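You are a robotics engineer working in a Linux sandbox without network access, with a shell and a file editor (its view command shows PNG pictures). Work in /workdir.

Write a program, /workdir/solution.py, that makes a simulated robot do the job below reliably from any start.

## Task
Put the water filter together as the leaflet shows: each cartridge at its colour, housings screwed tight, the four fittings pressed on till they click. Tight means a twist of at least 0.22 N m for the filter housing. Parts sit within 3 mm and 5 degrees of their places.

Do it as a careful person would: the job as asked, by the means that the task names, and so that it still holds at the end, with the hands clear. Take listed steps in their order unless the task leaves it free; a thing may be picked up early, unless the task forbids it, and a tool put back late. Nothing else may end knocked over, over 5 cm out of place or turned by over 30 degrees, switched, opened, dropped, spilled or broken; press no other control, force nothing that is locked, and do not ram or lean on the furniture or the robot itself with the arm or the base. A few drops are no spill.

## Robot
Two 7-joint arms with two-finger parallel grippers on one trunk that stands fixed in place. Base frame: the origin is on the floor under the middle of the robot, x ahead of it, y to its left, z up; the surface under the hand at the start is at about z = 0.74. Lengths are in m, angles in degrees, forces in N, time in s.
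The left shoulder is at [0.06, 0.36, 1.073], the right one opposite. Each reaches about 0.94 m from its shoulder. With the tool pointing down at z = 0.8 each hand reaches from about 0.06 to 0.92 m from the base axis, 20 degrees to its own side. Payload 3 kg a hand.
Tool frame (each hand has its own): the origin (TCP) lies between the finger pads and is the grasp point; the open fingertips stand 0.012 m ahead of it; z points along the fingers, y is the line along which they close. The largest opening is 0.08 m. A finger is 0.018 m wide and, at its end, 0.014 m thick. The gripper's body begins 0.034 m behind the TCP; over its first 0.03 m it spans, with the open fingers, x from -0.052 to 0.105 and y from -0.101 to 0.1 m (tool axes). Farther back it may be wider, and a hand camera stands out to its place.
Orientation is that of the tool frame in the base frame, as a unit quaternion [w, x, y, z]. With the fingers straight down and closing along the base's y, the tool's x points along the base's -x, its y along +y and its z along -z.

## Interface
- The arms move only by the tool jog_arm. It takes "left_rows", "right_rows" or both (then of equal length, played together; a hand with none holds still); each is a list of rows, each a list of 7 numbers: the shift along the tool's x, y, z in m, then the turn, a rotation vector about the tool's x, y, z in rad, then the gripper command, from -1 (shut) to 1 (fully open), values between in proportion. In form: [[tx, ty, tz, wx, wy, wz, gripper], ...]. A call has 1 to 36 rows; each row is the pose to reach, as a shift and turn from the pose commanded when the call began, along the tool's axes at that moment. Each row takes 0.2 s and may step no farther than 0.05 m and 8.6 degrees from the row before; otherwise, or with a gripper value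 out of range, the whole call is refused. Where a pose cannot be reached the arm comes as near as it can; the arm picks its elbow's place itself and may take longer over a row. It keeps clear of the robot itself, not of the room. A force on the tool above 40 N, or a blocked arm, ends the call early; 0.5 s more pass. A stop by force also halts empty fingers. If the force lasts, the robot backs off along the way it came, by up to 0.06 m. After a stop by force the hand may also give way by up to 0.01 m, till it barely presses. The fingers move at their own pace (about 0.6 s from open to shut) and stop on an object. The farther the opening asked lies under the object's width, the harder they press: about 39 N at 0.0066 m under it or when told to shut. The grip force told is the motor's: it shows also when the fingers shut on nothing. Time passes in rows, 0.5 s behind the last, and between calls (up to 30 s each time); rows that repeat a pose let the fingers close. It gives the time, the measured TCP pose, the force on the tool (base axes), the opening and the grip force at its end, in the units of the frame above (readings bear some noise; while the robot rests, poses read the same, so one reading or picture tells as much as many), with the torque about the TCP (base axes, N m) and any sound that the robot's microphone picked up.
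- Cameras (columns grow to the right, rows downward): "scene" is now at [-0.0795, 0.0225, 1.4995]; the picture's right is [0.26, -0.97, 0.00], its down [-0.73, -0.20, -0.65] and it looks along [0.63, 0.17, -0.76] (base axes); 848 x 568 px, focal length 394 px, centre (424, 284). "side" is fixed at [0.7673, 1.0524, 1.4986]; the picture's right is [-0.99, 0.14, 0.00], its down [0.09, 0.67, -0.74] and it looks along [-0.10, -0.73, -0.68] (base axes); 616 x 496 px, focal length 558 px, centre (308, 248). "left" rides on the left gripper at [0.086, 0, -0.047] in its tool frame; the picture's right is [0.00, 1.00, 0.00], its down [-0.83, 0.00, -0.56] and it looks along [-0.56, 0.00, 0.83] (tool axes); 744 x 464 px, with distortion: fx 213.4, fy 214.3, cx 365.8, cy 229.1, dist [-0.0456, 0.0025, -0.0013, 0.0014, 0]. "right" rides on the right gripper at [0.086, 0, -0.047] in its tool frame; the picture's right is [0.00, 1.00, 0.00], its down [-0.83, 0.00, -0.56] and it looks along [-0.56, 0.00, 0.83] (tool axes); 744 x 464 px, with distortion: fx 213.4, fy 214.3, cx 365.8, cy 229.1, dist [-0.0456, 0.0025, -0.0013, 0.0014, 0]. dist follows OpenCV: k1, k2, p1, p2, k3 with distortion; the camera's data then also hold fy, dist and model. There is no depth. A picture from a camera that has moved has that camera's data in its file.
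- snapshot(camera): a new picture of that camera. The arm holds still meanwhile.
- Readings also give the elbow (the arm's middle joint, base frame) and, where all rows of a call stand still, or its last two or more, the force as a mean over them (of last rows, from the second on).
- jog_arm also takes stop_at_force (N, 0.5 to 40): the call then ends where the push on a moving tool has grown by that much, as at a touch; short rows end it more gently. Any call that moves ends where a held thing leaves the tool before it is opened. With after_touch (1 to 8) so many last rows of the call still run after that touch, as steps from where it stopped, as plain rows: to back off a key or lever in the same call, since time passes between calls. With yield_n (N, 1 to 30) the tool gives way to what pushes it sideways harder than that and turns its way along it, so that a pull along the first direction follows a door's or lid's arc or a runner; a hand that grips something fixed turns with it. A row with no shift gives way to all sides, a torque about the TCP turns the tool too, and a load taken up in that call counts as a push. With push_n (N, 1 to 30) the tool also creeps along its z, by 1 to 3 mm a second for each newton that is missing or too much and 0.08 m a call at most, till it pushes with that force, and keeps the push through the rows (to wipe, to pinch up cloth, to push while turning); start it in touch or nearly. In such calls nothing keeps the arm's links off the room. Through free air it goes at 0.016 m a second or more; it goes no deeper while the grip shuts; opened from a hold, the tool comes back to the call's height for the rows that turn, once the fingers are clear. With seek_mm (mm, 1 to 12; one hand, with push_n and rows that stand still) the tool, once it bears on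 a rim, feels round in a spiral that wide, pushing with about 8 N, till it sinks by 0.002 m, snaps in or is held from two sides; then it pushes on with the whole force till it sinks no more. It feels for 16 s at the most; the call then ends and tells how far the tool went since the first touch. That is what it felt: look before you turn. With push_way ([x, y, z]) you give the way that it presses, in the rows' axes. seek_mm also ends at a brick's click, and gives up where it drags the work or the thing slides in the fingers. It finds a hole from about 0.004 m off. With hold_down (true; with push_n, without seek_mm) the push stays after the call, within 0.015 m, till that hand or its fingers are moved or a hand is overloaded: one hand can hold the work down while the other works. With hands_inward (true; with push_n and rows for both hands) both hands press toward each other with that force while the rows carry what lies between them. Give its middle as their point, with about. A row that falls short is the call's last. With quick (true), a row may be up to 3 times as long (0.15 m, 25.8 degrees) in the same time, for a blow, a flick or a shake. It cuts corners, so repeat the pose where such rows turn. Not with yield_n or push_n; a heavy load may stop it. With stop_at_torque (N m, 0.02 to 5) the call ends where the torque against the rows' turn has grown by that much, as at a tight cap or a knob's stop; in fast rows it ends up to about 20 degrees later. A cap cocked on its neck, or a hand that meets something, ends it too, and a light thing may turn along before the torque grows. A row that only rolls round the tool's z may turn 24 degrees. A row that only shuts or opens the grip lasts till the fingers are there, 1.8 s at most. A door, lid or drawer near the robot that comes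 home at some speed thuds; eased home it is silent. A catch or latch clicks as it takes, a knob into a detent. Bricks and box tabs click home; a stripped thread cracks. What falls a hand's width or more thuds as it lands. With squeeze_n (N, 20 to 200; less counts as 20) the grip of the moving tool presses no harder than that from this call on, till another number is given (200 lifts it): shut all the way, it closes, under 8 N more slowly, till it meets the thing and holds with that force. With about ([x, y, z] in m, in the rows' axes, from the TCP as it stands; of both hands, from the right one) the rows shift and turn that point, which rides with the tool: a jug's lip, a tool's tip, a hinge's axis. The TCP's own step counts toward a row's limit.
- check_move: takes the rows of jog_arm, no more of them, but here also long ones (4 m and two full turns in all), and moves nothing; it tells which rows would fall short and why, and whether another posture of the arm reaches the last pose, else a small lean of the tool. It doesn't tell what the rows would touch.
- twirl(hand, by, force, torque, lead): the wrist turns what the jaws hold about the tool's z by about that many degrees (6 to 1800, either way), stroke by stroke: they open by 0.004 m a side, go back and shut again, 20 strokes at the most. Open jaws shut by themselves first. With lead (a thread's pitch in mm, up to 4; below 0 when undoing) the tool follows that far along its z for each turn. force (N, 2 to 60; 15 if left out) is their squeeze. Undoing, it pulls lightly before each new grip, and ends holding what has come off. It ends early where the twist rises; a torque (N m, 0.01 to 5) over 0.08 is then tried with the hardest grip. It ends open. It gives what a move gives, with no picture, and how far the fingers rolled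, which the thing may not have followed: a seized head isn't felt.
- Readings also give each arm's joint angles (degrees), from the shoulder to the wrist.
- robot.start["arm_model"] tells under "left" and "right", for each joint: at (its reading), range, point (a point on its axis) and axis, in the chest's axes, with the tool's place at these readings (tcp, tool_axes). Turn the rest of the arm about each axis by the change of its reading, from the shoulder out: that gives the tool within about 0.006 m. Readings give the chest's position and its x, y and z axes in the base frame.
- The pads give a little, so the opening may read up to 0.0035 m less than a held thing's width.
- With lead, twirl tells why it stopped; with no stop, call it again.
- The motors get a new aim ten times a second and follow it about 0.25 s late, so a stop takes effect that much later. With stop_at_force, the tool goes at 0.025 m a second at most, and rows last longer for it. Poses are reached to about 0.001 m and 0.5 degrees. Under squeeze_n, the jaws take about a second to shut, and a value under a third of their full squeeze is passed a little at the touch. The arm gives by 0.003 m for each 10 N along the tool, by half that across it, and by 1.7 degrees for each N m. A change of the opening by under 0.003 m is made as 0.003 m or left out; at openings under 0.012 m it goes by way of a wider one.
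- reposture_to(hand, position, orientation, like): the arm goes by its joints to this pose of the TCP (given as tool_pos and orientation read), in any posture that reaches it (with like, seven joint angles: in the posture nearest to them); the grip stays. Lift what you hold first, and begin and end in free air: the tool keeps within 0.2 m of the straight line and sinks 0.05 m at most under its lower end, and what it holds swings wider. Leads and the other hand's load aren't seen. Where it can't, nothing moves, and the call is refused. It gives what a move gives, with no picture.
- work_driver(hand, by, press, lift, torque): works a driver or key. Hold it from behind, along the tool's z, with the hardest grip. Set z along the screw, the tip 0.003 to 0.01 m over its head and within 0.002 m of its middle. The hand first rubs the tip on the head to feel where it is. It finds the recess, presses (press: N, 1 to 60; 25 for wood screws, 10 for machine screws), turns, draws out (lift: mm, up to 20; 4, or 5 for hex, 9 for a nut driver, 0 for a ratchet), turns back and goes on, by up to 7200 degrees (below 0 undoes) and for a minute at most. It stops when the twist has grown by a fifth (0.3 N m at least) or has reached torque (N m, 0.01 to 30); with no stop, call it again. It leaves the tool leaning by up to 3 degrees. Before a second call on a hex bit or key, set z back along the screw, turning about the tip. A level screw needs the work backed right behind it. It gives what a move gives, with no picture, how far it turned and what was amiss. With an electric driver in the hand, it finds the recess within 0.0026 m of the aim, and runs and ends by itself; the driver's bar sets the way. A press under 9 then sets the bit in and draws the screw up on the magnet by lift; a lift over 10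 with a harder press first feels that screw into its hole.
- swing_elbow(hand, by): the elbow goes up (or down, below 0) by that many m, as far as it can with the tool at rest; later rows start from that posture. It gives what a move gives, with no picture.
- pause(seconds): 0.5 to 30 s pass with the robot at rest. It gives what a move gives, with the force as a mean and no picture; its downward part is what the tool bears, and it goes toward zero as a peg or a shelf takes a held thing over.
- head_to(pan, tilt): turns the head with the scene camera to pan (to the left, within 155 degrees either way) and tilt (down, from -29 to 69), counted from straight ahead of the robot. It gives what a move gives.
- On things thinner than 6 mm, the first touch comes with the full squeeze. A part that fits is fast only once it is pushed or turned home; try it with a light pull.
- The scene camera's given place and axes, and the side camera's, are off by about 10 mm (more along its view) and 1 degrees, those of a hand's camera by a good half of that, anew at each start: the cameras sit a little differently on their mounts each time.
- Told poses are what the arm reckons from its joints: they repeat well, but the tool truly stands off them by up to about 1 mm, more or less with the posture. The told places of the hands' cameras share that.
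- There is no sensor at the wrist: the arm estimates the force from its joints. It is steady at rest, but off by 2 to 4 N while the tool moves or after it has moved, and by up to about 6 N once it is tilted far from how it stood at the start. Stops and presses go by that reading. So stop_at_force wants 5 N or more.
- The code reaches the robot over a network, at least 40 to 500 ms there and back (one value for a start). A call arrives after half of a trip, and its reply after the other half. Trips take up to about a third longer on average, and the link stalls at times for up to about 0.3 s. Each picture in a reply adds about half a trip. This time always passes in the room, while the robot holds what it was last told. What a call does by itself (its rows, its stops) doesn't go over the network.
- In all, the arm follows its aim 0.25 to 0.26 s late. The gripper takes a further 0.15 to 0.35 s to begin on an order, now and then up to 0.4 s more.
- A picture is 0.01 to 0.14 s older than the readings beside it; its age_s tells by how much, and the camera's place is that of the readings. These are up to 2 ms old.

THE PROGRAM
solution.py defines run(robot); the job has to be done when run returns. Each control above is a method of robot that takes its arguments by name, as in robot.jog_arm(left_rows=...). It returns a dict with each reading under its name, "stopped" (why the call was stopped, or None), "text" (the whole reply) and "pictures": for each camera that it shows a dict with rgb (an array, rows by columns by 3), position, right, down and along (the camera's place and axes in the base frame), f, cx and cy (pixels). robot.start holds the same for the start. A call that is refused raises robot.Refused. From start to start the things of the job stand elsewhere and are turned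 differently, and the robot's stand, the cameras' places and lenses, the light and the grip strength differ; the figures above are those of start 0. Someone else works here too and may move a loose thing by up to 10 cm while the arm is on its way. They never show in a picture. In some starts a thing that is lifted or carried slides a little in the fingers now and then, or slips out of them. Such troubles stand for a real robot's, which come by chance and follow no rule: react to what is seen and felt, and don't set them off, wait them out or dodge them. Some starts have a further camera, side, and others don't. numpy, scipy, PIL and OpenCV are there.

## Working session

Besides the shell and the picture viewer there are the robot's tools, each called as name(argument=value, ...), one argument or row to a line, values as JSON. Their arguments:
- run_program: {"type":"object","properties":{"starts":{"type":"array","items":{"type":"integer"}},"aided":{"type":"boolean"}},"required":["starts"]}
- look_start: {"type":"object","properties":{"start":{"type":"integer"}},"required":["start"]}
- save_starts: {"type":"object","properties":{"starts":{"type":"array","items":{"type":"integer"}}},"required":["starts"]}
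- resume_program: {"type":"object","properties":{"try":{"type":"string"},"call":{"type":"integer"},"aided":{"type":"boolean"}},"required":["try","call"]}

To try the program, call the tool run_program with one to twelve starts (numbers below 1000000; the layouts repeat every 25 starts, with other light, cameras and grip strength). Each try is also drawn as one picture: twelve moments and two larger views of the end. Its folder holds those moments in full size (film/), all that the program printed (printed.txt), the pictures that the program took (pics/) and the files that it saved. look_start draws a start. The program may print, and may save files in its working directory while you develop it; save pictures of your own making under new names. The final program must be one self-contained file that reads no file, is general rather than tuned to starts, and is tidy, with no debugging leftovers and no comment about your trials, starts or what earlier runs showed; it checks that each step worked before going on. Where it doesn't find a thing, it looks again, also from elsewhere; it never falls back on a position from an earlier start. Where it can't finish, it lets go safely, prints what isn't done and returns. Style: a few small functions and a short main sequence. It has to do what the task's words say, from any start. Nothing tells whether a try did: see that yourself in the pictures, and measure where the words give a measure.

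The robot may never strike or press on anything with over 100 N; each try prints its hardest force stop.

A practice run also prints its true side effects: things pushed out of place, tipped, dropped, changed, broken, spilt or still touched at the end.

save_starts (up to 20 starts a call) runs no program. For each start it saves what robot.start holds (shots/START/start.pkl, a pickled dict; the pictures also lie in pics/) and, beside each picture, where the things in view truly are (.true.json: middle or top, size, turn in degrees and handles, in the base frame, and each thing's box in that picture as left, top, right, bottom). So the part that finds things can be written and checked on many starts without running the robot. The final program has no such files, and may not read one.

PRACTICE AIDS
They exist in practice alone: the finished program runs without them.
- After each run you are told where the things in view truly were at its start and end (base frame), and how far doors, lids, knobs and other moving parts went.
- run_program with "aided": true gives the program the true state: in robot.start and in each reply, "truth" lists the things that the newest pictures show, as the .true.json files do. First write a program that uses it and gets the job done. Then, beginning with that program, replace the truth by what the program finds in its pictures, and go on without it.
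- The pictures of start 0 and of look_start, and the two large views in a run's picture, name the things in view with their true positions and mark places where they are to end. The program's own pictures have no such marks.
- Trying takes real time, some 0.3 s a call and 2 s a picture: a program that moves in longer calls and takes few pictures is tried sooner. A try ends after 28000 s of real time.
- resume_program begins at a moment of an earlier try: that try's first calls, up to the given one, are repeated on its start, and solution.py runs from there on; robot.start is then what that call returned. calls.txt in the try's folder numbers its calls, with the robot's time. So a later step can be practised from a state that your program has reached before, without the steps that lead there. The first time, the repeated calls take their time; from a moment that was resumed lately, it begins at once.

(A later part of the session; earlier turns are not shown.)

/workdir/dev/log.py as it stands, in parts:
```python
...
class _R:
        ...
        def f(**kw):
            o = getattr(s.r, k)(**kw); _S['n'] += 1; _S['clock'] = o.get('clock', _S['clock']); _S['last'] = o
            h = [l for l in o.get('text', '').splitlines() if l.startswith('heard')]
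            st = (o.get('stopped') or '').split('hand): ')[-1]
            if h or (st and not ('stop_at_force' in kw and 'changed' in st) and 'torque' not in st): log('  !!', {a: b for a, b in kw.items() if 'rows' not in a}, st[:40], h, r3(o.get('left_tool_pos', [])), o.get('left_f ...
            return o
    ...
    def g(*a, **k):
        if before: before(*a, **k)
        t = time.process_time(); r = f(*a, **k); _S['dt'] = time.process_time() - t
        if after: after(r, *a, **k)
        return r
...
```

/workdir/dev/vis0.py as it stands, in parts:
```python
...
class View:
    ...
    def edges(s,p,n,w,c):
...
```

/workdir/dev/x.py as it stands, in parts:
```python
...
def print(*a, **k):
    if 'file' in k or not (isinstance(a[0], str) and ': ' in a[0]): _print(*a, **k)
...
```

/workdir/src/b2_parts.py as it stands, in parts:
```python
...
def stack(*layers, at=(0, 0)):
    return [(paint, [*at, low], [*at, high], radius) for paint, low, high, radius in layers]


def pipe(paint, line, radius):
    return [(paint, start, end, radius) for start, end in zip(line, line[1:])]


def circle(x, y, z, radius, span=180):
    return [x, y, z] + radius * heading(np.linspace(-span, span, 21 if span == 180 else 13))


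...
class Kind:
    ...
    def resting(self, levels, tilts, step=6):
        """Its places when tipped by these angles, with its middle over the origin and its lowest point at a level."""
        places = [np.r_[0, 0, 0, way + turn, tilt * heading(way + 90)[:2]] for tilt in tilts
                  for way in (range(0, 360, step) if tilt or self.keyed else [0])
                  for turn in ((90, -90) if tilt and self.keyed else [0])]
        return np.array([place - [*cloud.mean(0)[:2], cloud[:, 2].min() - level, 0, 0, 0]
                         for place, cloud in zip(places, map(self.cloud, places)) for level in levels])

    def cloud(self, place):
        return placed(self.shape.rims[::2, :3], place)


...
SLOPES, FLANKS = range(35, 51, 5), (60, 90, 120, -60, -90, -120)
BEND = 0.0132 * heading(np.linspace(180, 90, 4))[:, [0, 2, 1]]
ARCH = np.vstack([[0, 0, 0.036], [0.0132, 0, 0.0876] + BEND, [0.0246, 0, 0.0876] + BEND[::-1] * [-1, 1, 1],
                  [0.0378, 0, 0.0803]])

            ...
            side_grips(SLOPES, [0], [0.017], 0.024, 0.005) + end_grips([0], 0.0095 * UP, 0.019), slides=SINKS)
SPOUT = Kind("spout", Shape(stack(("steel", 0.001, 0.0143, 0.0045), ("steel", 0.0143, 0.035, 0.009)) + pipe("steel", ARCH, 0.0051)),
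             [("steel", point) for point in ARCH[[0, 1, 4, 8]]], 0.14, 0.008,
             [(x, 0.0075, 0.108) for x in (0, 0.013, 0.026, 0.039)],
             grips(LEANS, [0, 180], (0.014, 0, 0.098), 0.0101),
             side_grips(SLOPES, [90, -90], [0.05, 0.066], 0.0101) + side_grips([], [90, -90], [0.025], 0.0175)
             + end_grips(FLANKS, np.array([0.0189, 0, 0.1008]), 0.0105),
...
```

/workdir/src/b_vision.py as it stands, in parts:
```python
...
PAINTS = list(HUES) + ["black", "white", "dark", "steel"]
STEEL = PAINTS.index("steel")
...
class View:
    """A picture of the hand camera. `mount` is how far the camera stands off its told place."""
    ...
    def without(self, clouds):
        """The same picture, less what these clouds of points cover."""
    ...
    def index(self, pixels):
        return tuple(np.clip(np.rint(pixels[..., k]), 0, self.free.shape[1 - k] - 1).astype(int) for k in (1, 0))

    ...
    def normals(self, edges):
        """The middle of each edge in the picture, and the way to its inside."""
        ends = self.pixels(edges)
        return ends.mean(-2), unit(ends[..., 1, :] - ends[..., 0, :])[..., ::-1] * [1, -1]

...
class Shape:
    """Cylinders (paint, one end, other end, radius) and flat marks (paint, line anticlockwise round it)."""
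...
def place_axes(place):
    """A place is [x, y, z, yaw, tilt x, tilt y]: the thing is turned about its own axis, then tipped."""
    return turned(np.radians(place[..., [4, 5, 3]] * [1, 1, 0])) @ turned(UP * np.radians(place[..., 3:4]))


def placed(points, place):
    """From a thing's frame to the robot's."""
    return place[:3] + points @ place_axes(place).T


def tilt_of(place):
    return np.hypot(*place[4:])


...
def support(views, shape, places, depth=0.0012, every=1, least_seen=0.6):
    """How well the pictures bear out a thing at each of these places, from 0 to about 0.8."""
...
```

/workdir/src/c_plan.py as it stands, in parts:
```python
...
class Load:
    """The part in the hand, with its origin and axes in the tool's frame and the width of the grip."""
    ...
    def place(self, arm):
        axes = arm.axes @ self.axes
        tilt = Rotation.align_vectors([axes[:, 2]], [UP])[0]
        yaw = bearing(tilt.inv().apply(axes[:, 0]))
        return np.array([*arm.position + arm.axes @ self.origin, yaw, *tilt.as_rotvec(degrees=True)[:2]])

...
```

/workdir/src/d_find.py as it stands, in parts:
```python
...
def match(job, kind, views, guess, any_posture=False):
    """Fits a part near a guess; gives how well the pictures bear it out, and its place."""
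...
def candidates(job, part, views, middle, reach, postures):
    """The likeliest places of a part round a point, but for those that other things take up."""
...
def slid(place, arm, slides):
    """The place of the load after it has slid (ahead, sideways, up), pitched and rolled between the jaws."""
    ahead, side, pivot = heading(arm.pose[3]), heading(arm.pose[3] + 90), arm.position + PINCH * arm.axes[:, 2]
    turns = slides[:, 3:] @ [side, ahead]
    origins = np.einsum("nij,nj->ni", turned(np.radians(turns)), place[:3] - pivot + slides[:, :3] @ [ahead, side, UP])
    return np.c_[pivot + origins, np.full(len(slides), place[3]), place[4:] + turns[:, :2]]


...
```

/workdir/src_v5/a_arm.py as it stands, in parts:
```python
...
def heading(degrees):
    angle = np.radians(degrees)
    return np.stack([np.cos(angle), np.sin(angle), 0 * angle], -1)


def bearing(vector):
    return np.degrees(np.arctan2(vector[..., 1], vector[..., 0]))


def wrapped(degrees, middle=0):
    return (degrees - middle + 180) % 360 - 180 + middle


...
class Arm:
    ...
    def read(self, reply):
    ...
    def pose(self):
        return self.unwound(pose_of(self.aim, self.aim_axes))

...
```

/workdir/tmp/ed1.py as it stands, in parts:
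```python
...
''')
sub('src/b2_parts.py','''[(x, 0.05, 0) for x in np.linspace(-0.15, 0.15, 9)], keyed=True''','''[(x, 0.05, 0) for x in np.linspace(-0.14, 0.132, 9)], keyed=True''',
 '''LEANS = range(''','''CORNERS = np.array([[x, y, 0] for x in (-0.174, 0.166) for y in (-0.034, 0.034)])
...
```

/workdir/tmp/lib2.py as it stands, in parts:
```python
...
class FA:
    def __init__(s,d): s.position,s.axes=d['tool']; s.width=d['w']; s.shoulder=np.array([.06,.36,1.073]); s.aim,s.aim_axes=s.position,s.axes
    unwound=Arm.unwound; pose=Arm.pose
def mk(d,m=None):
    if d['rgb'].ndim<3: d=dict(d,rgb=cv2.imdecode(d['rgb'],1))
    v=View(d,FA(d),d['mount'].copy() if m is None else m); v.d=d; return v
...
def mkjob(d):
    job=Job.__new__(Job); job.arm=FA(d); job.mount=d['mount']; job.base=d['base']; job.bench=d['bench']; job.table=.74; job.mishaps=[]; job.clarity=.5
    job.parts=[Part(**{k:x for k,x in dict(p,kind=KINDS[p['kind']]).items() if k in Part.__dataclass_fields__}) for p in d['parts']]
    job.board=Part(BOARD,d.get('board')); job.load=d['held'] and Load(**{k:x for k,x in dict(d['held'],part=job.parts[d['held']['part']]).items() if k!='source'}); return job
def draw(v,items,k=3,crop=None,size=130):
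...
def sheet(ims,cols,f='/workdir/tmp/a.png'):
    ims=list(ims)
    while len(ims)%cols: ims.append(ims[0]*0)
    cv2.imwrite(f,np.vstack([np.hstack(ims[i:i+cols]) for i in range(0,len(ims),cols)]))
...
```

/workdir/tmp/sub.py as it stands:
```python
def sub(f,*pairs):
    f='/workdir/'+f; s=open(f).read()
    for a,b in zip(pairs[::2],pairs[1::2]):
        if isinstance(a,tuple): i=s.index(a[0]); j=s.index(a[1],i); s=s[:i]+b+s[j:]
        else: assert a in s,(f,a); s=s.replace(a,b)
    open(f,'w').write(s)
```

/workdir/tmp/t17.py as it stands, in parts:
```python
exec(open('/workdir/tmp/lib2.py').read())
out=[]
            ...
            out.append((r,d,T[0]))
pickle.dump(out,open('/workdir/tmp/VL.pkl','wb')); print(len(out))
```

```bash
cd /workdir; cat > tmp/lib3.py <<'E'
exec(open('/workdir/tmp/lib2.py').read())
CFG=dict(w=.4,deep=None)
def contrast(self, edges, paints, depth):
    middle, inward = self.normals(edges)
    scale=self.focal[0] / np.linalg.norm(edges[..., 0, :] - self.eye, axis=-1)
    reach = np.maximum(depth * scale, 1.5); steel=(paints == STEEL).any()
    rin=np.maximum(CFG['deep']*scale,1.5) if steel and CFG['deep'] else reach
    inside, outside = self.index(middle + inward * rin[..., None]), self.index(middle - inward * reach[..., None])
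    contrast = self.paints[(paints, *inside)] - self.paints[(paints, *outside)]
    if steel:
        contrast = CFG['w'] * contrast + (1-CFG['w']) * (self.streaks[self.index(middle)] * (inward @ [1, -1j]) ** 2).real
    seen = self.free[inside] * self.free[outside]
    return seen * contrast, seen
if os.environ.get('PATCH','1')=='1': View.contrast=contrast
CEN=np.array([.0165,0,.054])
def cem(views,shape,place,spread,rounds=10,n=300,depth=.0012,seed=0):
    rng=np.random.default_rng(seed); mid=shape.rims[:,:3].mean(0)
    mean=np.r_[placed(mid,place),place[3:]]; cov=np.diag(np.square(spread))
    for _ in range(rounds):
        S=np.vstack([mean,rng.multivariate_normal(mean,cov,n)]); P=S.copy(); P[:,:3]-=place_axes(S)@mid
        sc=support(views,shape,P,depth); top=S[np.argsort(-sc)[:n//10]]
        cov=.6*(top-mean).T@(top-mean)/len(top)+.25*cov; mean=top.mean(0)
    return P[sc.argmax()],sc.max()
def cases():
    V=pickle.load(open('/workdir/tmp/VL.pkl','rb')); C={}
    for r,d,t in V:
        if t['centre'][2]>.7: C.setdefault((r,tuple(np.round(t['centre'],3)),t['tilt']),[]).append(d)
    return C
def inview(d,c):
    q=(np.array(c)-d['position']); z=q@d['along']
    return z>0 and abs(q@d['right']/z)<1.3 and abs(q@d['down']/z)<.8 and np.linalg.norm(q[:2])<.36
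E
cat > tmp/t18.py <<'E'
exec(open('/workdir/tmp/lib3.py').read())
CFG.update(w=.6,deep=.0035); out=[]; ims=[]
for (r,c,tilt),ds in cases().items():
    ds=[d for d in ds if inview(d,c)]
    if len(ds)<3: continue
    near=sorted(ds,key=lambda d:np.linalg.norm(np.array(c)-d['position']))[:5]; vs=[mk(d) for d in near]; vs=[v.without(v.fingers) for v in vs]
    P=np.array([np.r_[0,0,0,w+t,tilt*heading(w+90)[:2]] for w in range(0,360,4) for t in range(0,360,15)]); P[:,:3]=c-place_axes(P)@CEN
    sc=support(vs,SPOUT.shape,P,.002,2); p,s=cem(vs,SPOUT.shape,P[sc.argmax()],[.002]*3+[8,3,3])
    print(r,c,tilt,len(ds),'%.2f'%s,((placed(CEN,p)-c)*1000).round(1),round(tilt_of(p)),round(wrapped(p[3]-bearing(p[4:])+90)),flush=True)
    out.append((r,c,tilt,p,ds)); ims.append(draw(vs[0],[(SPOUT.shape,p)],1.6,c,165))
pickle.dump(out,open('tmp/VL2.pkl','wb')); sheet(ims,6)
E
time python tmp/t18.py | sed 's/np.float64//g' | cut -c1-200
```

```text
038_start33 ((0.542), (0.206), (0.766)) 98 103 0.34 [-3.8 -2.4 -9.4] 95 34
038_start35 ((0.401), (0.146), (0.748)) 94 54 0.56 [ 1.3 -1.1 -1.9] 85 73
038_start40 ((0.612), (0.494), (0.753)) 100 6 0.56 [1.3 0.1 2.4] 102 -96
044_start72 ((0.816), (0.679), (0.753)) 90 28 0.54 [  6.3  -2.7 -10.1] 87 89
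050_start79 ((0.483), (0.344), (0.757)) 94 7 0.58 [-0.   0.6  2.4] 97 129
050_start79 ((0.486), (0.303), (0.761)) 81 4 0.50 [0.8 1.6 1.2] 80 81
050_start79 ((0.487), (0.336), (0.757)) 81 6 0.53 [1.6 0.6 0.6] 82 98
050_start79 ((0.474), (0.337), (0.757)) 94 25 0.55 [ 0.8  1.  -0.4] 94 127
050_start79 ((0.473), (0.33), (0.757)) 94 16 0.48 [ 1.7  0.5 -2.7] 89 100
050_start79 ((0.471), (0.338), (0.755)) 95 4 0.51 [ 0.9  1.9 -1.6] 90 94
051_start91 ((0.627), (0.402), (0.756)) 85 5 0.57 [ 1.7 -0.5 -0.8] 83 -72
051_start91 ((0.642), (0.386), (0.758)) 82 14 0.58 [ 2.2 -0.4  0.6] 83 -105
051_start91 ((0.652), (0.398), (0.752)) 87 5 0.58 [ 1.1 -0.5  1.4] 86 -96
051_start91 ((0.644), (0.416), (0.752)) 86 5 0.58 [ 1.6 -0.6  1.7] 87 -94
051_start91 ((0.604), (0.417), (0.752)) 86 5 0.59 [0.8 0.1 2.5] 87 -96
051_start91 ((0.572), (0.441), (0.752)) 85 4 0.60 [2.3 0.  0.9] 85 -87
051_start93 ((0.741), (0.608), (0.754)) 101 26 0.53 [1.6 0.6 2.2] 91 74
051_start93 ((0.619), (0.407), (0.765)) 93 6 0.46 [ 0.7 -0.4  3.2] 96 98
051_start94 ((0.601), (0.442), (0.754)) 101 23 0.53 [ 0.4 -1.4  1.6] 101 -100
051_start94 ((0.606), (0.445), (0.754)) 101 5 0.51 [ 1.  -1.4 -0.7] 98 -86
051_start94 ((0.584), (0.468), (0.749)) 95 18 0.48 [ 0.5 -1.3  2.1] 97 -96
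051_start95 ((0.58), (0.159), (0.748)) 94 7 0.51 [0.1 0.1 2.4] 97 -98
051_start95 ((0.571), (0.164), (0.748)) 94 13 0.49 [0.2 0.  4.2] 101 -105
051_start96 ((0.476), (0.325), (0.753)) 84 20 0.61 [ 0.4 -0.4 -0.1] 83 -55
051_start96 ((0.566), (0.37), (0.766)) 93 12 0.55 [-1.1  1.5  2.9] 100 -107
051_start97 ((0.595), (0.453), (0.754)) 101 29 0.49 [ 0.6 -0.5 -0.6] 101 -90
051_start97 ((0.604), (0.433), (0.752)) 95 5 0.51 [0.8 0.1 1. ] 93 -76
051_start97 ((0.642), (0.417), (0.752)) 92 5 0.53 [ 0.7 -0.8  1.3] 91 -71
051_start97 ((0.626), (0.414), (0.752)) 95 9 0.52 [ 0.5 -1.  -0.2] 90 -72
real	1m24.641s
user	1m21.558s
sys	0m2.092s
```

View /workdir/tmp/a.png

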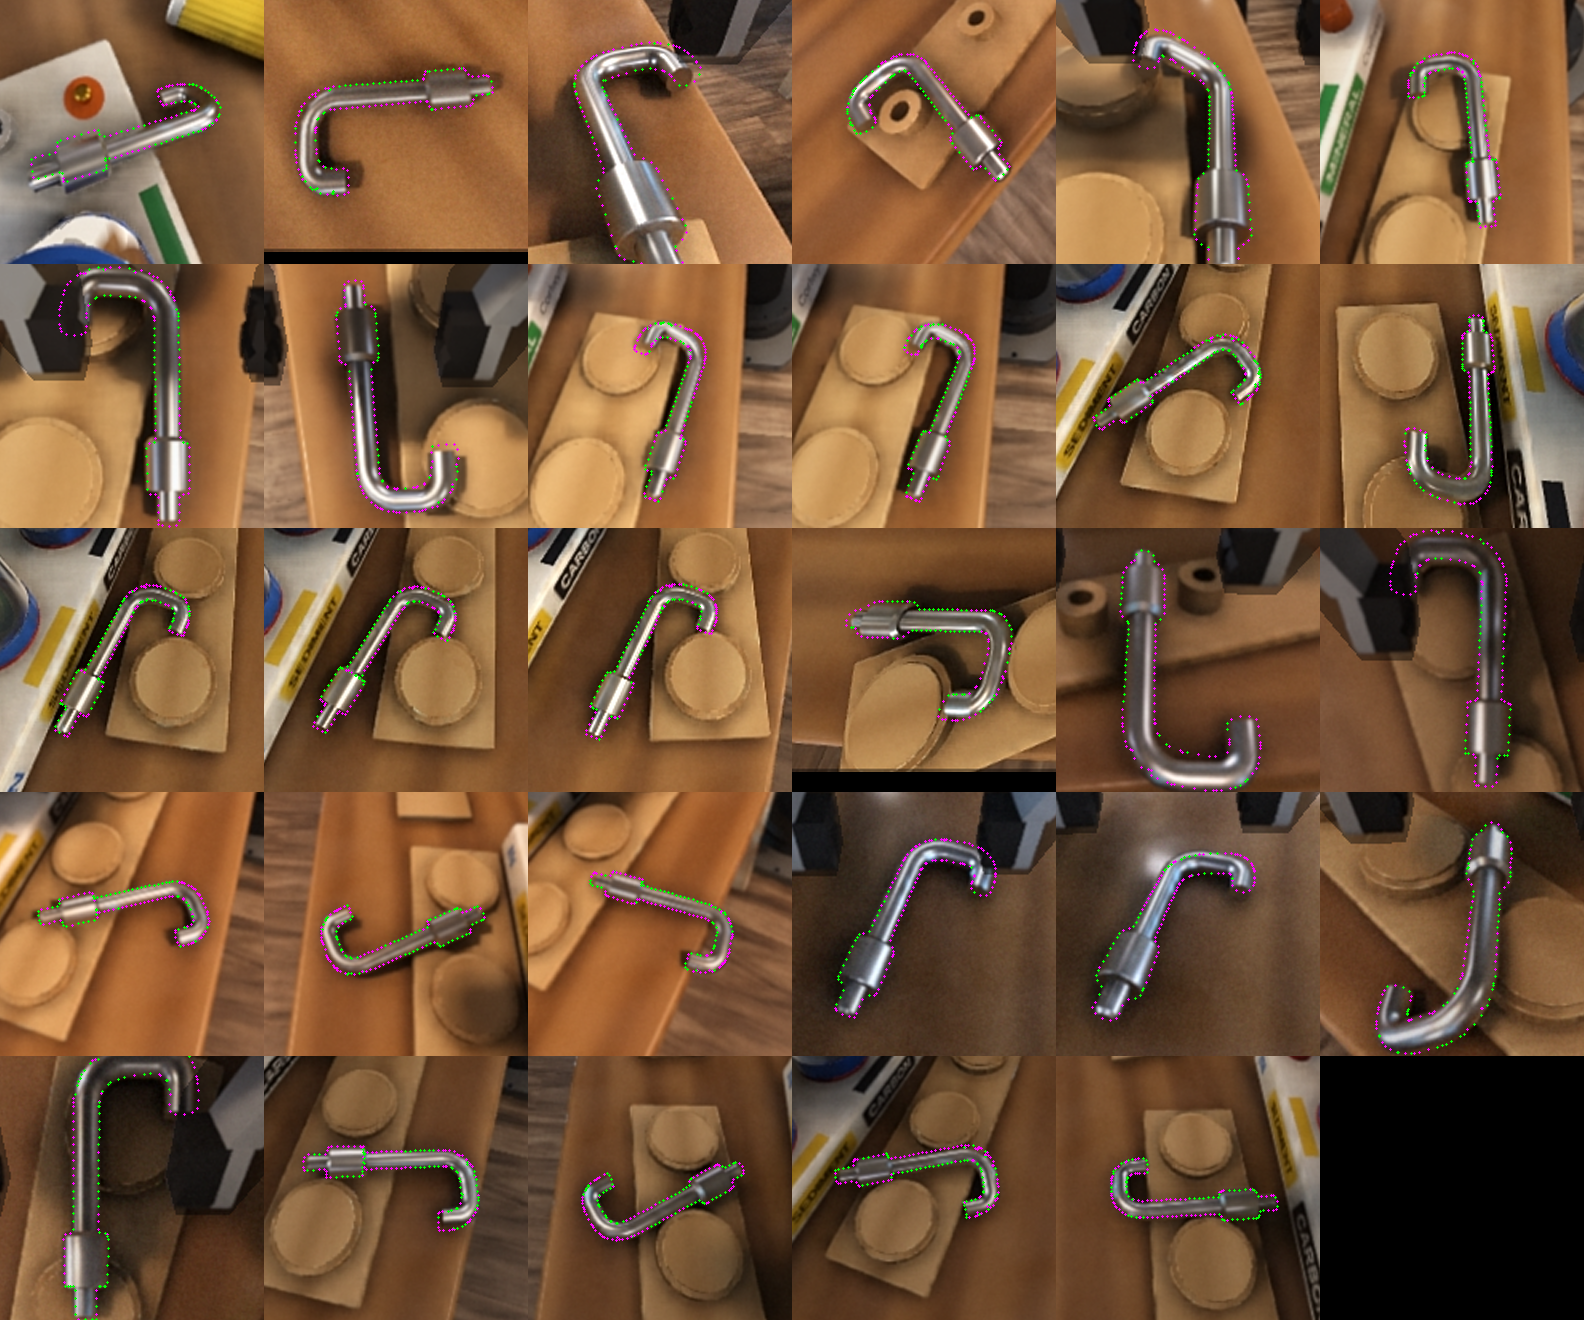

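```bash
cd /workdir; cat > tmp/t19.py <<'E'
exec(open('/workdir/tmp/lib3.py').read())
CFG.update(w=.3,deep=None)
def mkshape(q):
    b=q['bend']; B=b*heading(np.linspace(180,90,4))[:,[0,2,1]]; zc=q['top']-b
    A=np.vstack([[0,0,q['c1']],[b,0,zc]+B,[q['wide']-b,0,zc]+B[::-1]*[-1,1,1],[q['wide'],0,q['noz']]])
    return Shape(stack(("steel",q['z0'],q['c0'],q['rs']),("steel",q['c0'],q['c1'],q['rc']))+pipe("steel",A,q['r']))
q=dict(bend=.0132,top=.1008,wide=.0378,noz=.0803,z0=.001,c0=.0143,c1=.035,rs=.0045,rc=.009,r=.0051)
C=[]
for r,c,tilt,p,ds in pickle.load(open('tmp/VL2.pkl','rb'))[1:]:
    if r[:3] in('044',): continue
    near=sorted(ds,key=lambda d:np.linalg.norm(np.array(c)-d['position']))[:4]; vs=[mk(d) for d in near]; vs=[v.without(v.fingers) for v in vs]
    for v in vs: v.paints=v.paints[-1:].repeat(1,0); v.paints=np.broadcast_to(v.paints,(len(PAINTS),)+v.paints.shape[1:]); v.rgb=None
    C.append([c,tilt,p,vs])
def tot(q):
    s=mkshape(q); return np.mean([support(vs,s,p,.0008)[0] for c,t,p,vs in C])
for it in range(4):
    s=mkshape(q)
    for x in C: x[2]=cem(x[3],s,x[2],[.001]*3+[3,1.5,1.5],6,150,.0008,it)[0]
    E=np.array([[*(placed(CEN,p)-c)*1000,*((placed(CEN,p)-c)@place_axes(p))*1000,tilt_of(p)-t] for c,t,p,vs in C]); print('%.3f'%tot(q),np.median(E,0).round(1),E.std(0).round(1))
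    for k in ['r','wide','top','noz','rc','rs','c0','c1','z0','bend']:
        xs=q[k]+np.arange(-3,4)*(.0002 if k[0]=='r' else .0005); ys=[tot({**q,k:x}) for x in xs]; q[k]=xs[np.argmax(gaussian_filter1d(ys,.7))]
    print({k:round(float(v),4) for k,v in q.items()},flush=True)
E
time python tmp/t19.py
```

```text
0.546 [ 1.1 -0.4  0.5 -0.4 -0.7 -1.  -0.2] [0.9 0.8 2.  0.8 1.8 0.7 4.7]
{'bend': 0.0127, 'top': 0.1003, 'wide': 0.0373, 'noz': 0.0808, 'z0': 0.0015, 'c0': 0.0143, 'c1': 0.0355, 'rs': 0.0045, 'rc': 0.0084, 'r': 0.0049}
0.577 [ 1.1 -0.2  1.2 -0.5 -1.2 -1.1  0.5] [0.8 0.8 1.8 0.8 1.8 0.6 3.8]
{'bend': 0.0127, 'top': 0.1003, 'wide': 0.0373, 'noz': 0.0808, 'z0': 0.002, 'c0': 0.0143, 'c1': 0.0355, 'rs': 0.0045, 'rc': 0.0084, 'r': 0.0049}
0.580 [ 1.1 -0.2  1.1 -0.5 -1.1 -1.1  0.6] [0.7 0.8 1.8 0.7 1.8 0.5 3.7]
{'bend': 0.0127, 'top': 0.1003, 'wide': 0.0373, 'noz': 0.0808, 'z0': 0.002, 'c0': 0.0148, 'c1': 0.0355, 'rs': 0.0045, 'rc': 0.0084, 'r': 0.0049}
0.580 [ 1.1 -0.2  1.1 -0.3 -1.2 -1.3  0.4] [0.8 0.8 1.8 0.8 2.  0.5 3.7]
{'bend': 0.0127, 'top': 0.1003, 'wide': 0.0373, 'noz': 0.0808, 'z0': 0.002, 'c0': 0.0148, 'c1': 0.0355, 'rs': 0.0043, 'rc': 0.0084, 'r': 0.0049}
real	1m26.233s
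user	1m22.267s
sys	0m2.739s
```

```bash
cd /workdir; cp -r src src_v6; python - <<'E'
import sys; sys.path.insert(0,'tmp')
from sub import sub
sub('src/b2_parts.py','''BEND = 0.0132 * heading(np.linspace(180, 90, 4))[:, [0, 2, 1]]
ARCH = np.vstack([[0, 0, 0.036], [0.0132, 0, 0.0876] + BEND, [0.0246, 0, 0.0876] + BEND[::-1] * [-1, 1, 1],
                  [0.0378, 0, 0.0803]])''','''BEND = 0.0127 * heading(np.linspace(180, 90, 4))[:, [0, 2, 1]]
ARCH = np.vstack([[0, 0, 0.035], [0.0127, 0, 0.0873] + BEND, [0.0246, 0, 0.0873] + BEND[::-1] * [-1, 1, 1],
                  [0.0373, 0, 0.0805]])''','''stack(("steel", 0.001, 0.0143, 0.0045), ("steel", 0.0143, 0.035, 0.009)) + pipe("steel", ARCH, 0.0051))''','''stack(("steel", 0.0015, 0.0143, 0.0044), ("steel", 0.0143, 0.035, 0.0085)) + pipe("steel", ARCH, 0.0049))''')
E
cat > tmp/t20.py <<'E'
exec(open('/workdir/tmp/lib3.py').read())
V=pickle.load(open('/workdir/tmp/VS.pkl','rb')); rows=[]
G=[("white", circle(0, 0, 0.0336, 0.0086, 40)), ("white", circle(0, 0, 0.036, 0.0066, -40))]
sh=Shape(SPOUT.shape.cylinders[1:2],G); full=Shape(SPOUT.shape.cylinders,G)
A=np.arange(-25,25.1,.5); R=np.arange(-6,6.1,1)
for i,(r,d,h) in enumerate(V):
    if 14<=i<=55 or 85<=i<=90: continue
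    v=mk(d); arm=FA(d); L=Load(None,h['origin'],h['axes'],.01); p=L.place(arm)
    P=slid(p,arm,np.array([[0,0,0,a,q] for a in A for q in R]))
    o=[]
    for s in (sh,full):
        sc=support([v],s,P,.0012,least_seen=.4).reshape(len(A),-1); m=sc.max(1); k=m.argmax(); far=np.abs(A-A[k])>4
        o.append('%5.1f %3d  %.2f/%.2f(%3d)'%(A[k],R[sc[k].argmax()],m[k],m[far].max(),A[far][m[far].argmax()]))
    T=[t for t in d['truth'] or [] if t['name']=='spout']; e=''
    if T: e=(placed(CEN,p)-T[0]['centre'])*1000; e=np.array([e@heading(arm.pose[3]),e@heading(arm.pose[3]+90),e[2]]).round(1)
    print('%3d'%i,*o,e)
E
time python tmp/t20.py
```

```text
  0   2.5   2  0.44/0.11(  9)   2.5   2  0.33/0.17( -3) [-0.7 -2.3  2.9]
  1   2.5   3  0.37/0.06( -3)   2.0   2  0.32/0.16( -3) [-0.7 -1.6  2.7]
  2  -5.0   3  0.41/0.15(-25)  -5.0   4  0.40/0.24(-23) [-2.3 -2.9 -1.7]
  3  -4.0   4  0.43/0.21( 18)  -4.0   4  0.42/0.26(-23) [-3.  -2.8 -1.6]
  4  -2.5  -1  0.37/0.08(  2)  -2.0  -1  0.36/0.23( -6) [-3.8  0.1 -0. ]
  5  -2.5   1  0.31/0.07(  4)  -1.0   0  0.33/0.22( -7) [-2.8  0.2 -0.6]
  6   1.5   0  0.40/0.15(-10)   1.5   0  0.37/0.21(  6) [ 1.8 -0.6 -2.3]
  7   1.5   0  0.39/0.15(-14)   2.0   0  0.34/0.24(-19) [ 1.9  0.2 -1.9]
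  8  -1.0   0  0.47/0.15(-21)  -1.0   0  0.42/0.23(  3) [-1.7 -0.4  0.6]
  9  -1.0   1  0.39/0.16(-14)  -1.0   0  0.37/0.25(-14) [-1.7 -0.4  0.4]
 10  -1.5   0  0.47/0.16(-17)  -1.0   0  0.49/0.28(  3) [-1.5  0.2 -0.5]
 11  -1.5   1  0.44/0.11(-25)  -1.5   1  0.45/0.27(  3) [-0.7  0.  -0.6]
 12  -2.0   0  0.47/0.25(-25)  -2.0   0  0.44/0.27(-25) [-3.5 -0.4 -0.5]
 13  -2.5   1  0.34/0.20(-25)  -3.0   1  0.39/0.32( -7) [-3.5  0.  -0.7]
 56  -1.0  -2  0.47/0.27(-25)  -1.0  -2  0.37/0.25( -5) [-1.6 -0.   0.2]
 57  -1.5   2  0.39/0.13(-22)  -1.5   1  0.30/0.16(-22) [-3.7 -0.5  2.2]
 58  -1.5  -1  0.49/0.14( 18)  -2.0  -1  0.36/0.21(-12) [-3.7  0.6  1.3]
 59  -1.5  -1  0.42/0.15( -6)  -1.5  -1  0.34/0.23( -6) [-3.6  1.4  1.7]
 60  -1.0   0  0.42/0.23(-23)  -1.0   0  0.43/0.26( -5) [-1.1 -0.6 -0. ]
 61  -0.5  -1  0.37/0.19(-25)  -0.5   1  0.38/0.26(  4) [-0.8 -1.4  0.2]
 62  -1.5   0  0.47/0.21(-13)  -1.5   0  0.44/0.25(-13) [-2.5  0.1 -0.7]
 63  -2.0   1  0.50/0.19(-11)  -2.5   0  0.48/0.26( -7) [-3.9 -0.7 -0.2]
 64  -1.5   1  0.47/0.14( 15)  -1.5   1  0.38/0.20( -7) [-3.6 -0.9 -0.1]
 65  -1.5  -1  0.43/0.17(-24)  -1.5  -1  0.38/0.27(-21) [-3.2  0.2  1.9]
 66  -1.0   0  0.41/0.13(-24)  -1.0  -2  0.34/0.24( -5) [-2.6  1.   1.7]
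 67  -1.0  -1  0.35/0.12(-17)  -1.0  -1  0.36/0.24(-16) [-1.   0.2  0.4]
 68  -1.0   0  0.33/0.14( 23)  -1.0  -1  0.35/0.20(-18) [-1.9  0.2  0.6]
 69  -2.0   0  0.44/0.18(-11)  -2.0   0  0.41/0.29(-25) [-1.7  0.2  0.2]
 70  -1.0   0  0.35/0.17(-25)  -1.5   1  0.38/0.26(-23) [-1.9  0.1  0.2]
 71  -1.0   0  0.35/0.10(-11)  -1.0   0  0.41/0.25(  3) [ 0.1 -0.  -0.1]
 72  -1.0   0  0.33/0.15(-10)  -0.5   0  0.40/0.29( -5) [-0.4  0.1 -0.6]
 73   2.5   0  0.47/0.23(-24)   2.5   0  0.39/0.26(-24) [ 0.7 -0.5  2.6]
 74   9.5   0  0.41/0.22(-23)   9.0   0  0.34/0.29(-22) [ 6.9 -0.6  3.2]
 75   8.0   0  0.42/0.22(-24)   8.0   0  0.32/0.26(-21) [6.5 0.2 3.1]
 76  -0.5   0  0.49/0.16(-25)  -1.0   0  0.44/0.23(  4) [-2.4  0.3  1.4]
 77  -1.0   1  0.43/0.18(-25)  -1.0   1  0.37/0.20(-25) [-2.3  0.2  1. ]
 78  -0.5   1  0.45/0.25(-24)  -0.5   0  0.40/0.28(-21) [ 0.4 -0.3 -0. ]
 79  -0.5   1  0.30/0.17( -5)  -0.5   0  0.37/0.27( -5) [ 0.6 -0.4 -0.2]
 80   0.0  -1  0.37/0.23(-25)  -0.5  -1  0.36/0.27(-25) [-1.   0.9  0.8]
 81   0.0   0  0.40/0.18( -5)   0.0   0  0.40/0.29( -5) [-1.6  0.4  0.7]
 82  -0.5   0  0.46/0.33(-22)  -0.5   0  0.44/0.26(  5) [ 0.6 -0.2 -0.2]
 83  -1.5   1  0.38/0.26(-24)  -1.0  -1  0.36/0.25(-25) [ 0.9  0.3 -0.5]
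 84  -0.5   1  0.38/0.28(-25)  -0.5  -1  0.39/0.27(-23) [ 0.5  0.2 -0.6]
 91   1.0  -1  0.40/0.26(-24)   1.5  -1  0.37/0.27( -5) [-1.6  0.1  2.1]
 92   0.5   0  0.35/0.24(-23)   0.5   1  0.33/0.24(-23) [-1.6 -0.3  1.8]
 93   0.5  -1  0.43/0.13(  5)   0.5  -1  0.38/0.22( -4) [-0.7  0.5  1.8]
 94   0.5   0  0.40/0.09(  5)   0.0  -1  0.33/0.19( -4) [-0.7  0.5  1.4]
 95  -1.0   0  0.42/0.16(-25)  -1.0   0  0.45/0.27(-12) [-0.7  0.5  0. ]
 96  -1.0   0  0.37/0.19(-24)  -1.0  -1  0.42/0.32(  4) [-1.1 -0.3 -0.1]
 97  -1.0   0  0.45/0.27(-21)  -1.0  -1  0.41/0.27(-20) [-0.7  0.3 -0.8]
 98  -0.5   1  0.38/0.20(-22)  -1.0  -1  0.34/0.23( -5) [-1.2  0.1 -0.8]
 99  -1.0   0  0.39/0.19(-20)  -1.0   0  0.35/0.24(  4) [-0.4  0.4 -0.1]
100   0.0  -1  0.39/0.24(-25)   0.0  -1  0.41/0.26(-25) [-1.   1.5  1. ]
101   0.0   0  0.33/0.20( -4)   0.0   0  0.33/0.24( -4) [-1.1  1.3  0.7]
102  -0.5  -1  0.28/0.23( -5)  -0.5  -1  0.33/0.26( -5) [-1.2  1.4  0.6]
103  -1.0  -2  0.47/0.15(  3)  -1.0  -2  0.38/0.22(-20) [-0.   0.1  0.8]
104  -0.5  -2  0.36/0.19(-20)  -0.5  -2  0.32/0.24(-23) [0.2 0.2 0.3]
105  -0.5   0  0.40/0.22(-25)  -0.5   0  0.37/0.24(-25) [-0.2 -0.9 -0.4]
106  -0.5   0  0.37/0.19(-22)  -0.5   0  0.37/0.29(-24) [-0.9 -0.4  0.3]
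107  -0.5   0  0.46/0.18(-15)  -0.5   0  0.45/0.26( -5) [-0.8 -0.5 -0.2]
108  -0.5   0  0.43/0.16(-10)  -0.5   0  0.43/0.25(-25) [-0.7 -0.1  0.7]
109  -0.5   1  0.45/0.14(-11)  -0.5   1  0.43/0.23( -8) [-1.9 -0.1  0. ]
110  -1.0   1  0.45/0.17( 16)  -1.0   1  0.43/0.26(-22) [-1.8 -0.1  0.2]
111  -0.5  -1  0.43/0.15(-21)  -0.5   0  0.41/0.24(  5) [-0.4 -0.1 -0.2]
112  -0.5   0  0.41/0.12( 18)  -0.5   0  0.40/0.23(  4) [-0.4  0.6 -0.1]
113  -0.5   0  0.42/0.28(-24)  -0.5   0  0.37/0.28( -6) [-3.2 -0.1  0.7]
114  -0.5   1  0.40/0.24(-24)  -0.5   1  0.35/0.25( -6) [-2.8 -0.2  0.4]
115  -1.0   0  0.42/0.11(-24)  -0.5   0  0.42/0.24( -5) [-0.5 -0.2 -0.3]
116  -0.5   0  0.43/0.14(  4)  -1.0   0  0.40/0.25(  4) [-0.6 -0.8 -0.3]
117  -1.5   0  0.42/0.10( 25)  -1.5  -1  0.38/0.24(-17) 
118  -1.0  -1  0.40/0.15(  4)  -1.0   0  0.36/0.25( -7) 
119  -1.5   0  0.41/0.20(-25)  -1.5   0  0.39/0.25(-25) 
120  -3.0   0  0.43/0.22(-25)  -3.0   0  0.40/0.26(-24) 
121  -3.0   1  0.40/0.24( 23)  -3.0   1  0.37/0.26(-25) 
122   0.0  -1  0.32/0.19(-25)   0.5  -1  0.34/0.24(-21) 
123   0.5  -1  0.34/0.17(-25)   0.5  -1  0.37/0.30(-21) 
124   0.0   0  0.38/0.23(-25)   0.0   0  0.44/0.34(-23) 
125  -1.0   1  0.36/0.21(-25)  -1.0   1  0.38/0.27(-22) 
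126  -1.0   1  0.42/0.22(-23)  -1.0   1  0.42/0.27(-23) 
127  -1.0   1  0.34/0.17(-25)  -0.5   1  0.40/0.30(  4) 
128  -0.5   0  0.45/0.16(-14)  -0.5   0  0.41/0.25(-25) 
129  -0.5   0  0.47/0.15(-12)  -0.5   0  0.40/0.22(-23) 
130   5.0  -2  0.44/0.17(-24)   4.5   0  0.38/0.22(-17) 
131   5.0   0  0.44/0.14(-15)   5.0  -1  0.38/0.26(-15) 
132  11.0  -3  0.43/0.19(-22)  11.0  -3  0.33/0.20(-22) 
133  11.0  -1  0.45/0.09(-21)  11.0  -1  0.37/0.19(  6) 
134   7.5  -1  0.48/0.18(-22)   7.5  -1  0.40/0.24(-15) 
135   7.0   0  0.41/0.10(-22)   7.0   0  0.36/0.19(-14) 
136   0.0   1  0.33/0.12( -8)   0.0   1  0.36/0.20(-25) 
137   0.0   1  0.32/0.14( 23)   0.0   1  0.33/0.22(  5) 
138  -0.5   0  0.41/0.29(-25)  -1.0   0  0.42/0.35(-24) 
139  -0.5   0  0.39/0.29(-25)  -0.5   0  0.36/0.32(-24) 
140  -1.0  -1  0.38/0.13(-23)  -0.5  -1  0.35/0.23(  5) 
141  -0.5   0  0.30/0.08(  4)  -0.5   0  0.32/0.23( -5) 
142  -0.5   0  0.35/0.24(-25)  -0.5   0  0.39/0.33(-23) 
143  -1.0   0  0.28/0.20(-25)  -1.5   0  0.35/0.27(-25) 
144  -0.5  -1  0.37/0.16(-20)  -0.5   0  0.41/0.25(-20) 
145  -1.5   1  0.33/0.14(-16)  -1.5   1  0.39/0.26(-18) 
real	0m22.918s
user	0m21.626s
sys	0m0.721s
```

```bash
cd /workdir; cat > tmp/t21.py <<'E'
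exec(open('/workdir/tmp/lib3.py').read())
V=pickle.load(open('/workdir/tmp/VS.pkl','rb')); rows=[]
G=[("white", circle(0, 0, 0.034, 0.0086, 40)), ("white", circle(0, 0, 0.0364, 0.0066, -40))]
steps = np.array(list(itertools.product([-1.5, 0, 1.5], [0], np.arange(-15, 4) / 3, np.arange(-12, 13) / 3, np.arange(-2, 3) * 1.)))
def est(v,arm,known,shape,spread,pen=.003,depth=.0012):
    st=np.unique(steps*(np.array(spread)>0),axis=0); g=slid(known,arm,st*spread); sc=support([v],shape,g,depth,least_seen=.4)-pen*(st**2).sum(1)
    return g[sc.argmax()],(st*spread)[sc.argmax()]
VAR={'collar':(Shape(SPOUT.shape.cylinders[1:2],G),(0,0,.0025,4,1.5),.006,.4,None),
     'full2':(Shape(SPOUT.shape.cylinders,G*3),(0,0,.003,4,1.5),.004,.4,None),
     'full2a':(Shape(SPOUT.shape.cylinders,G*3),(.0015,0,.003,4,1.5),.004,.4,None),
     'deep':(Shape(SPOUT.shape.cylinders,G*3),(0,0,.003,4,1.5),.004,.5,.002)}
rng=np.random.default_rng(0); E={k:[] for k in VAR}
for i,(r,d,h) in enumerate(V):
    if 14<=i<=55 or 85<=i<=90 or (i%3 and i not in(2,73,74,75,128,130,132,134)): continue
    v=mk(d); arm=FA(d); L=Load(None,h['origin'],h['axes'],.01); p=L.place(arm); ah=heading(arm.pose[3])
    T=[t for t in d['truth'] or [] if t['name']=='spout']; o=[]
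    syn=[rng.uniform(-.002,.002),0,rng.uniform(0,.008),-rng.uniform(-2,10),0]; k2=slid(p,arm,np.array([syn]))[0]
    for k,(sh,sp,pen,w,deep) in VAR.items():
        CFG.update(w=w,deep=deep)
        q,s=est(v,arm,p,sh,sp,pen); q2,s2=est(v,arm,k2,sh,sp,pen)
        e=(placed(CEN,q)-T[0]['centre'])*1000 if T else np.full(3,np.nan)
        E[k].append([e@ah,e[2],1000*(q2-q)[:3]@ah,1000*(q2-q)[2],1000*(q-p)[:3]@ah])
        o.append('|%3.0f %3.0f %3.0f e%3.0f %3.0f s%3.0f'%(s[2]*1000,s[3],s[4],e@ah,e[2],E[k][-1][2]))
    if i in(0,2,3,73,74,75,120,128,129,130,132,134): print('%3d'%i,*o,flush=True)
for k in E: e=np.array(E[k]); print(k,np.nanmean(e,0).round(1),np.nanstd(e,0).round(1),np.nanmax(np.abs(e),0).round(1))
E
time python tmp/t21.py
```

```text
  0 | -2   0   2 e -1   0 s -6 | -4  -1   2 e  0  -1 s -4 | -4  -1   2 e  0  -1 s -4 | -4  -1   2 e  0  -1 s -4
  2 | -1  -5   3 e  1  -3 s -3 | -1  -5   3 e  1  -3 s  5 | -1  -5   3 e  1  -3 s  0 | -1  -5   3 e  1  -3 s  5
  3 |  0  -4   3 e -0  -2 s -3 |  0  -4   3 e -0  -2 s -1 | -1  -3   3 e  1  -3 s  1 |  2  -3   3 e -1   0 s  1
 73 |  0   3   0 e -1   3 s -6 |  0   3   0 e -1   3 s -1 |  1   1   0 e -2   4 s -1 |  0   3   0 e -1   3 s -1
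 74 |  1  11   0 e  0   5 s  0 |  0   9   0 e  1   4 s  0 |  0   8   0 e -0   4 s  0 |  0   9   0 e  1   4 s  0
 75 | -3   5   0 e  3   0 s -6 | -2   7   0 e  2   2 s  4 | -1   5   0 e  1   3 s  0 | -2   7   0 e  2   2 s  0
120 |  0  -3   0 enan nan s -3 |  2  -1   0 enan nan s -1 |  2  -1   0 enan nan s -1 |  2  -1   0 enan nan s -1
128 |  1   0   0 enan nan s -5 |  0   0   0 enan nan s  1 | -2   0   0 enan nan s -1 |  0   0   0 enan nan s  1
129 |  1   0   0 enan nan s -3 |  0   0   0 enan nan s  0 | -2   1   0 enan nan s  0 |  0   0   0 enan nan s  0
130 | -2   4   0 enan nan s -6 | -2   4   0 enan nan s  1 | -2   4   0 enan nan s  1 | -2   4   0 enan nan s  1
132 |  1  12  -3 enan nan s  0 | -1  11  -2 enan nan s  2 |  0   9  -2 enan nan s  0 | -1  11  -2 enan nan s -2
134 | -3   5  -2 enan nan s -7 | -3   5  -2 enan nan s -3 | -3   5  -2 enan nan s -1 | -3   5   0 enan nan s -3
collar [-1.2  1.5 -3.1  2.2 -2. ] [1.6 1.8 2.5 2.  5.1] [ 4.5  5.1  9.   8.2 18.8]
full2 [-0.7  0.4 -0.3  0.4 -1.1] [1.3 1.7 2.4 1.5 5.4] [ 3.6  4.1  7.6  4.3 17.1]
full2a [-1.   0.5 -0.3  0.5 -0.9] [1.4 2.1 2.1 1.5 5.5] [ 5.1  4.5  7.6  5.3 17. ]
deep [-0.8  0.7 -0.3  0.5 -1.4] [1.3 1.7 2.6 1.7 5.3] [ 3.6  4.1  7.6  5.  17.1]
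real	1m12.294s
user	1m7.896s
sys	0m2.596s
```

```bash
cd /workdir; cat > tmp/t22.py <<'E'
exec(open('/workdir/tmp/lib3.py').read())
CFG.update(eval(sys.argv[1])); rng=np.random.default_rng(1); hit=0; N=0; TS=[]; FS=[]; t0=time.time()
tilts=eval(sys.argv[2]); postures=SPOUT.resting(.74+np.array(eval(sys.argv[3])),tilts,8)
for r,c,tilt,p,ds in pickle.load(open('tmp/VL2.pkl','rb')):
    ds=[d for d in ds if d['position'][2]>1.0]
    if not ds: continue
    d=ds[rng.integers(len(ds))]; v=mk(d); job=mkjob(d); part=[q for q in job.parts if q.kind is SPOUT][0]; part.lost=True
    G=candidates(job,part,[v],v.eye,.36,postures); o=[]; ok=False
    for g in G:
        s,q=match(job,SPOUT,[v],g); true=np.linalg.norm(SPOUT.cloud(g).mean(0)-SPOUT.cloud(p).mean(0))<.024 and place_axes(g)[:,2]@place_axes(p)[:,2]>.9
        o.append('%s%.2f'%('*' if true else '',s)); (TS if true else FS).append(s); ok|=true
    N+=1; hit+=ok
    print(r[4:],d['n'],tilt,'%.2f'%support([v.without(v.fingers)],SPOUT.shape,p,.002)[0],*o,end=' | ',flush=True)
print('\nhit',hit,N,'true',np.percentile(TS,[10,50]).round(2),'false',np.percentile(FS,[50,90,100]).round(2),'%.0fs'%((time.time()-t0)/N))
E
(python tmp/t22.py "dict(w=.4,deep=None)" "(80,90,100)" "[0,.017,.036]" > tmp/o1.txt &  python tmp/t22.py "dict(w=.6,deep=.0035)" "(80,90,100)" "[0,.017,.036]" > tmp/o2.txt; wait); cat tmp/o1.txt tmp/o2.txt
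```

```text
Still running in the background as job /tmp/bash_jobs.1000/11ebde493fec (pid 16265).
```

```bash
cd /workdir; cat tmp/o1.txt tmp/o2.txt | sed 's/start//g'
```

```text
33 2581 98 0.23 0.00 0.26 0.26 0.00 | 35 1257 94 0.57 *0.49 0.00 0.00 0.00 | 40 913 100 0.50 0.00 0.28 0.00 *0.46 | 72 756 90 0.46 0.38 0.00 0.23 *0.00 | 79 579 94 0.53 *0.38 0.00 0.00 0.26 | 79 611 81 0.51 *0.43 *0.31 0.28 0.00 | 79 631 81 0.51 *0.43 *0.36 0.00 0.00 | 79 762 94 0.53 0.50 0.44 *0.37 0.38 | 79 782 94 0.47 *0.37 *0.28 0.00 0.00 | 79 842 95 0.50 *0.43 0.00 0.00 0.37 | 91 607 85 0.54 *0.38 0.00 0.00 0.30 | 91 630 82 0.56 0.35 0.00 0.00 0.22 | 91 686 87 0.63 0.41 0.00 0.36 0.30 | 91 709 86 0.64 *0.59 0.28 0.32 0.00 | 91 732 86 0.64 *0.52 *0.47 0.00 0.00 | 91 755 85 0.57 *0.56 0.00 0.30 0.28 | 93 780 101 0.23 *0.36 0.00 0.00 0.00 | 93 859 93 0.54 0.00 0.00 0.37 *0.33 | 94 805 101 0.57 *0.20 0.00 0.00 0.24 | 94 882 101 0.41 0.32 0.00 0.33 0.00 | 94 905 95 0.35 0.00 0.00 0.00 0.00 | 95 787 94 0.61 0.44 *0.46 0.35 0.30 | 95 816 94 0.60 *0.57 0.42 0.25 0.39 | 96 759 84 0.49 *0.54 *0.00 0.00 0.00 | 96 796 93 0.45 *0.45 0.00 0.00 *0.41 | 97 603 101 0.50 *0.39 0.00 0.25 0.34 | 97 703 95 0.41 *0.42 0.00 0.00 0.32 | 97 726 92 0.52 0.22 0.00 0.00 *0.33 | 97 749 95 0.53 0.00 0.24 0.00 *0.24 | 
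hit 24 29 true [0.23 0.4 ] false [0.   0.37 0.5 ] 28s
33 2581 98 0.21 0.00 0.00 0.25 0.27 | 35 1257 94 0.57 *0.52 0.00 0.00 0.29 | 40 913 100 0.51 0.00 *0.46 0.00 0.00 | 72 756 90 0.46 0.41 0.22 0.00 0.00 | 79 579 94 0.53 *0.41 0.00 0.27 0.00 | 79 611 81 0.51 *0.43 *0.37 0.00 0.00 | 79 631 81 0.51 *0.45 *0.35 0.00 0.00 | 79 762 94 0.53 0.40 0.37 0.00 0.49 | 79 782 94 0.49 0.38 *0.33 0.00 0.29 | 79 842 95 0.53 *0.48 0.39 0.00 0.26 | 91 607 85 0.56 *0.41 0.00 0.00 0.00 | 91 630 82 0.55 0.32 *0.49 0.00 0.23 | 91 686 87 0.64 0.00 0.00 0.30 *0.00 | 91 709 86 0.64 *0.60 0.37 0.29 0.00 | 91 732 86 0.65 *0.55 *0.47 0.00 0.00 | 91 755 85 0.59 *0.56 0.36 0.00 0.26 | 93 780 101 0.22 *0.33 0.00 0.00 *0.28 | 93 859 93 0.49 0.00 *0.34 *0.36 0.40 | 94 805 101 0.53 *0.22 0.00 0.24 0.00 | 94 882 101 0.43 0.32 0.34 0.00 0.00 | 94 905 95 0.37 0.00 0.00 0.00 0.36 | 95 787 94 0.56 0.42 *0.46 0.35 0.00 | 95 816 94 0.55 *0.53 0.42 0.23 0.38 | 96 759 84 0.47 *0.51 *0.36 0.00 0.00 | 96 796 93 0.45 *0.47 0.00 0.00 0.00 | 97 603 101 0.46 *0.37 0.23 0.00 0.00 | 97 703 95 0.40 *0.43 0.00 0.00 0.00 | 97 726 92 0.50 0.20 0.00 0.00 0.00 | 97 749 95 0.50 0.00 *0.25 0.28 0.00 | 
hit 23 29 true [0.27 0.43] false [0.   0.37 0.49] 28s
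```

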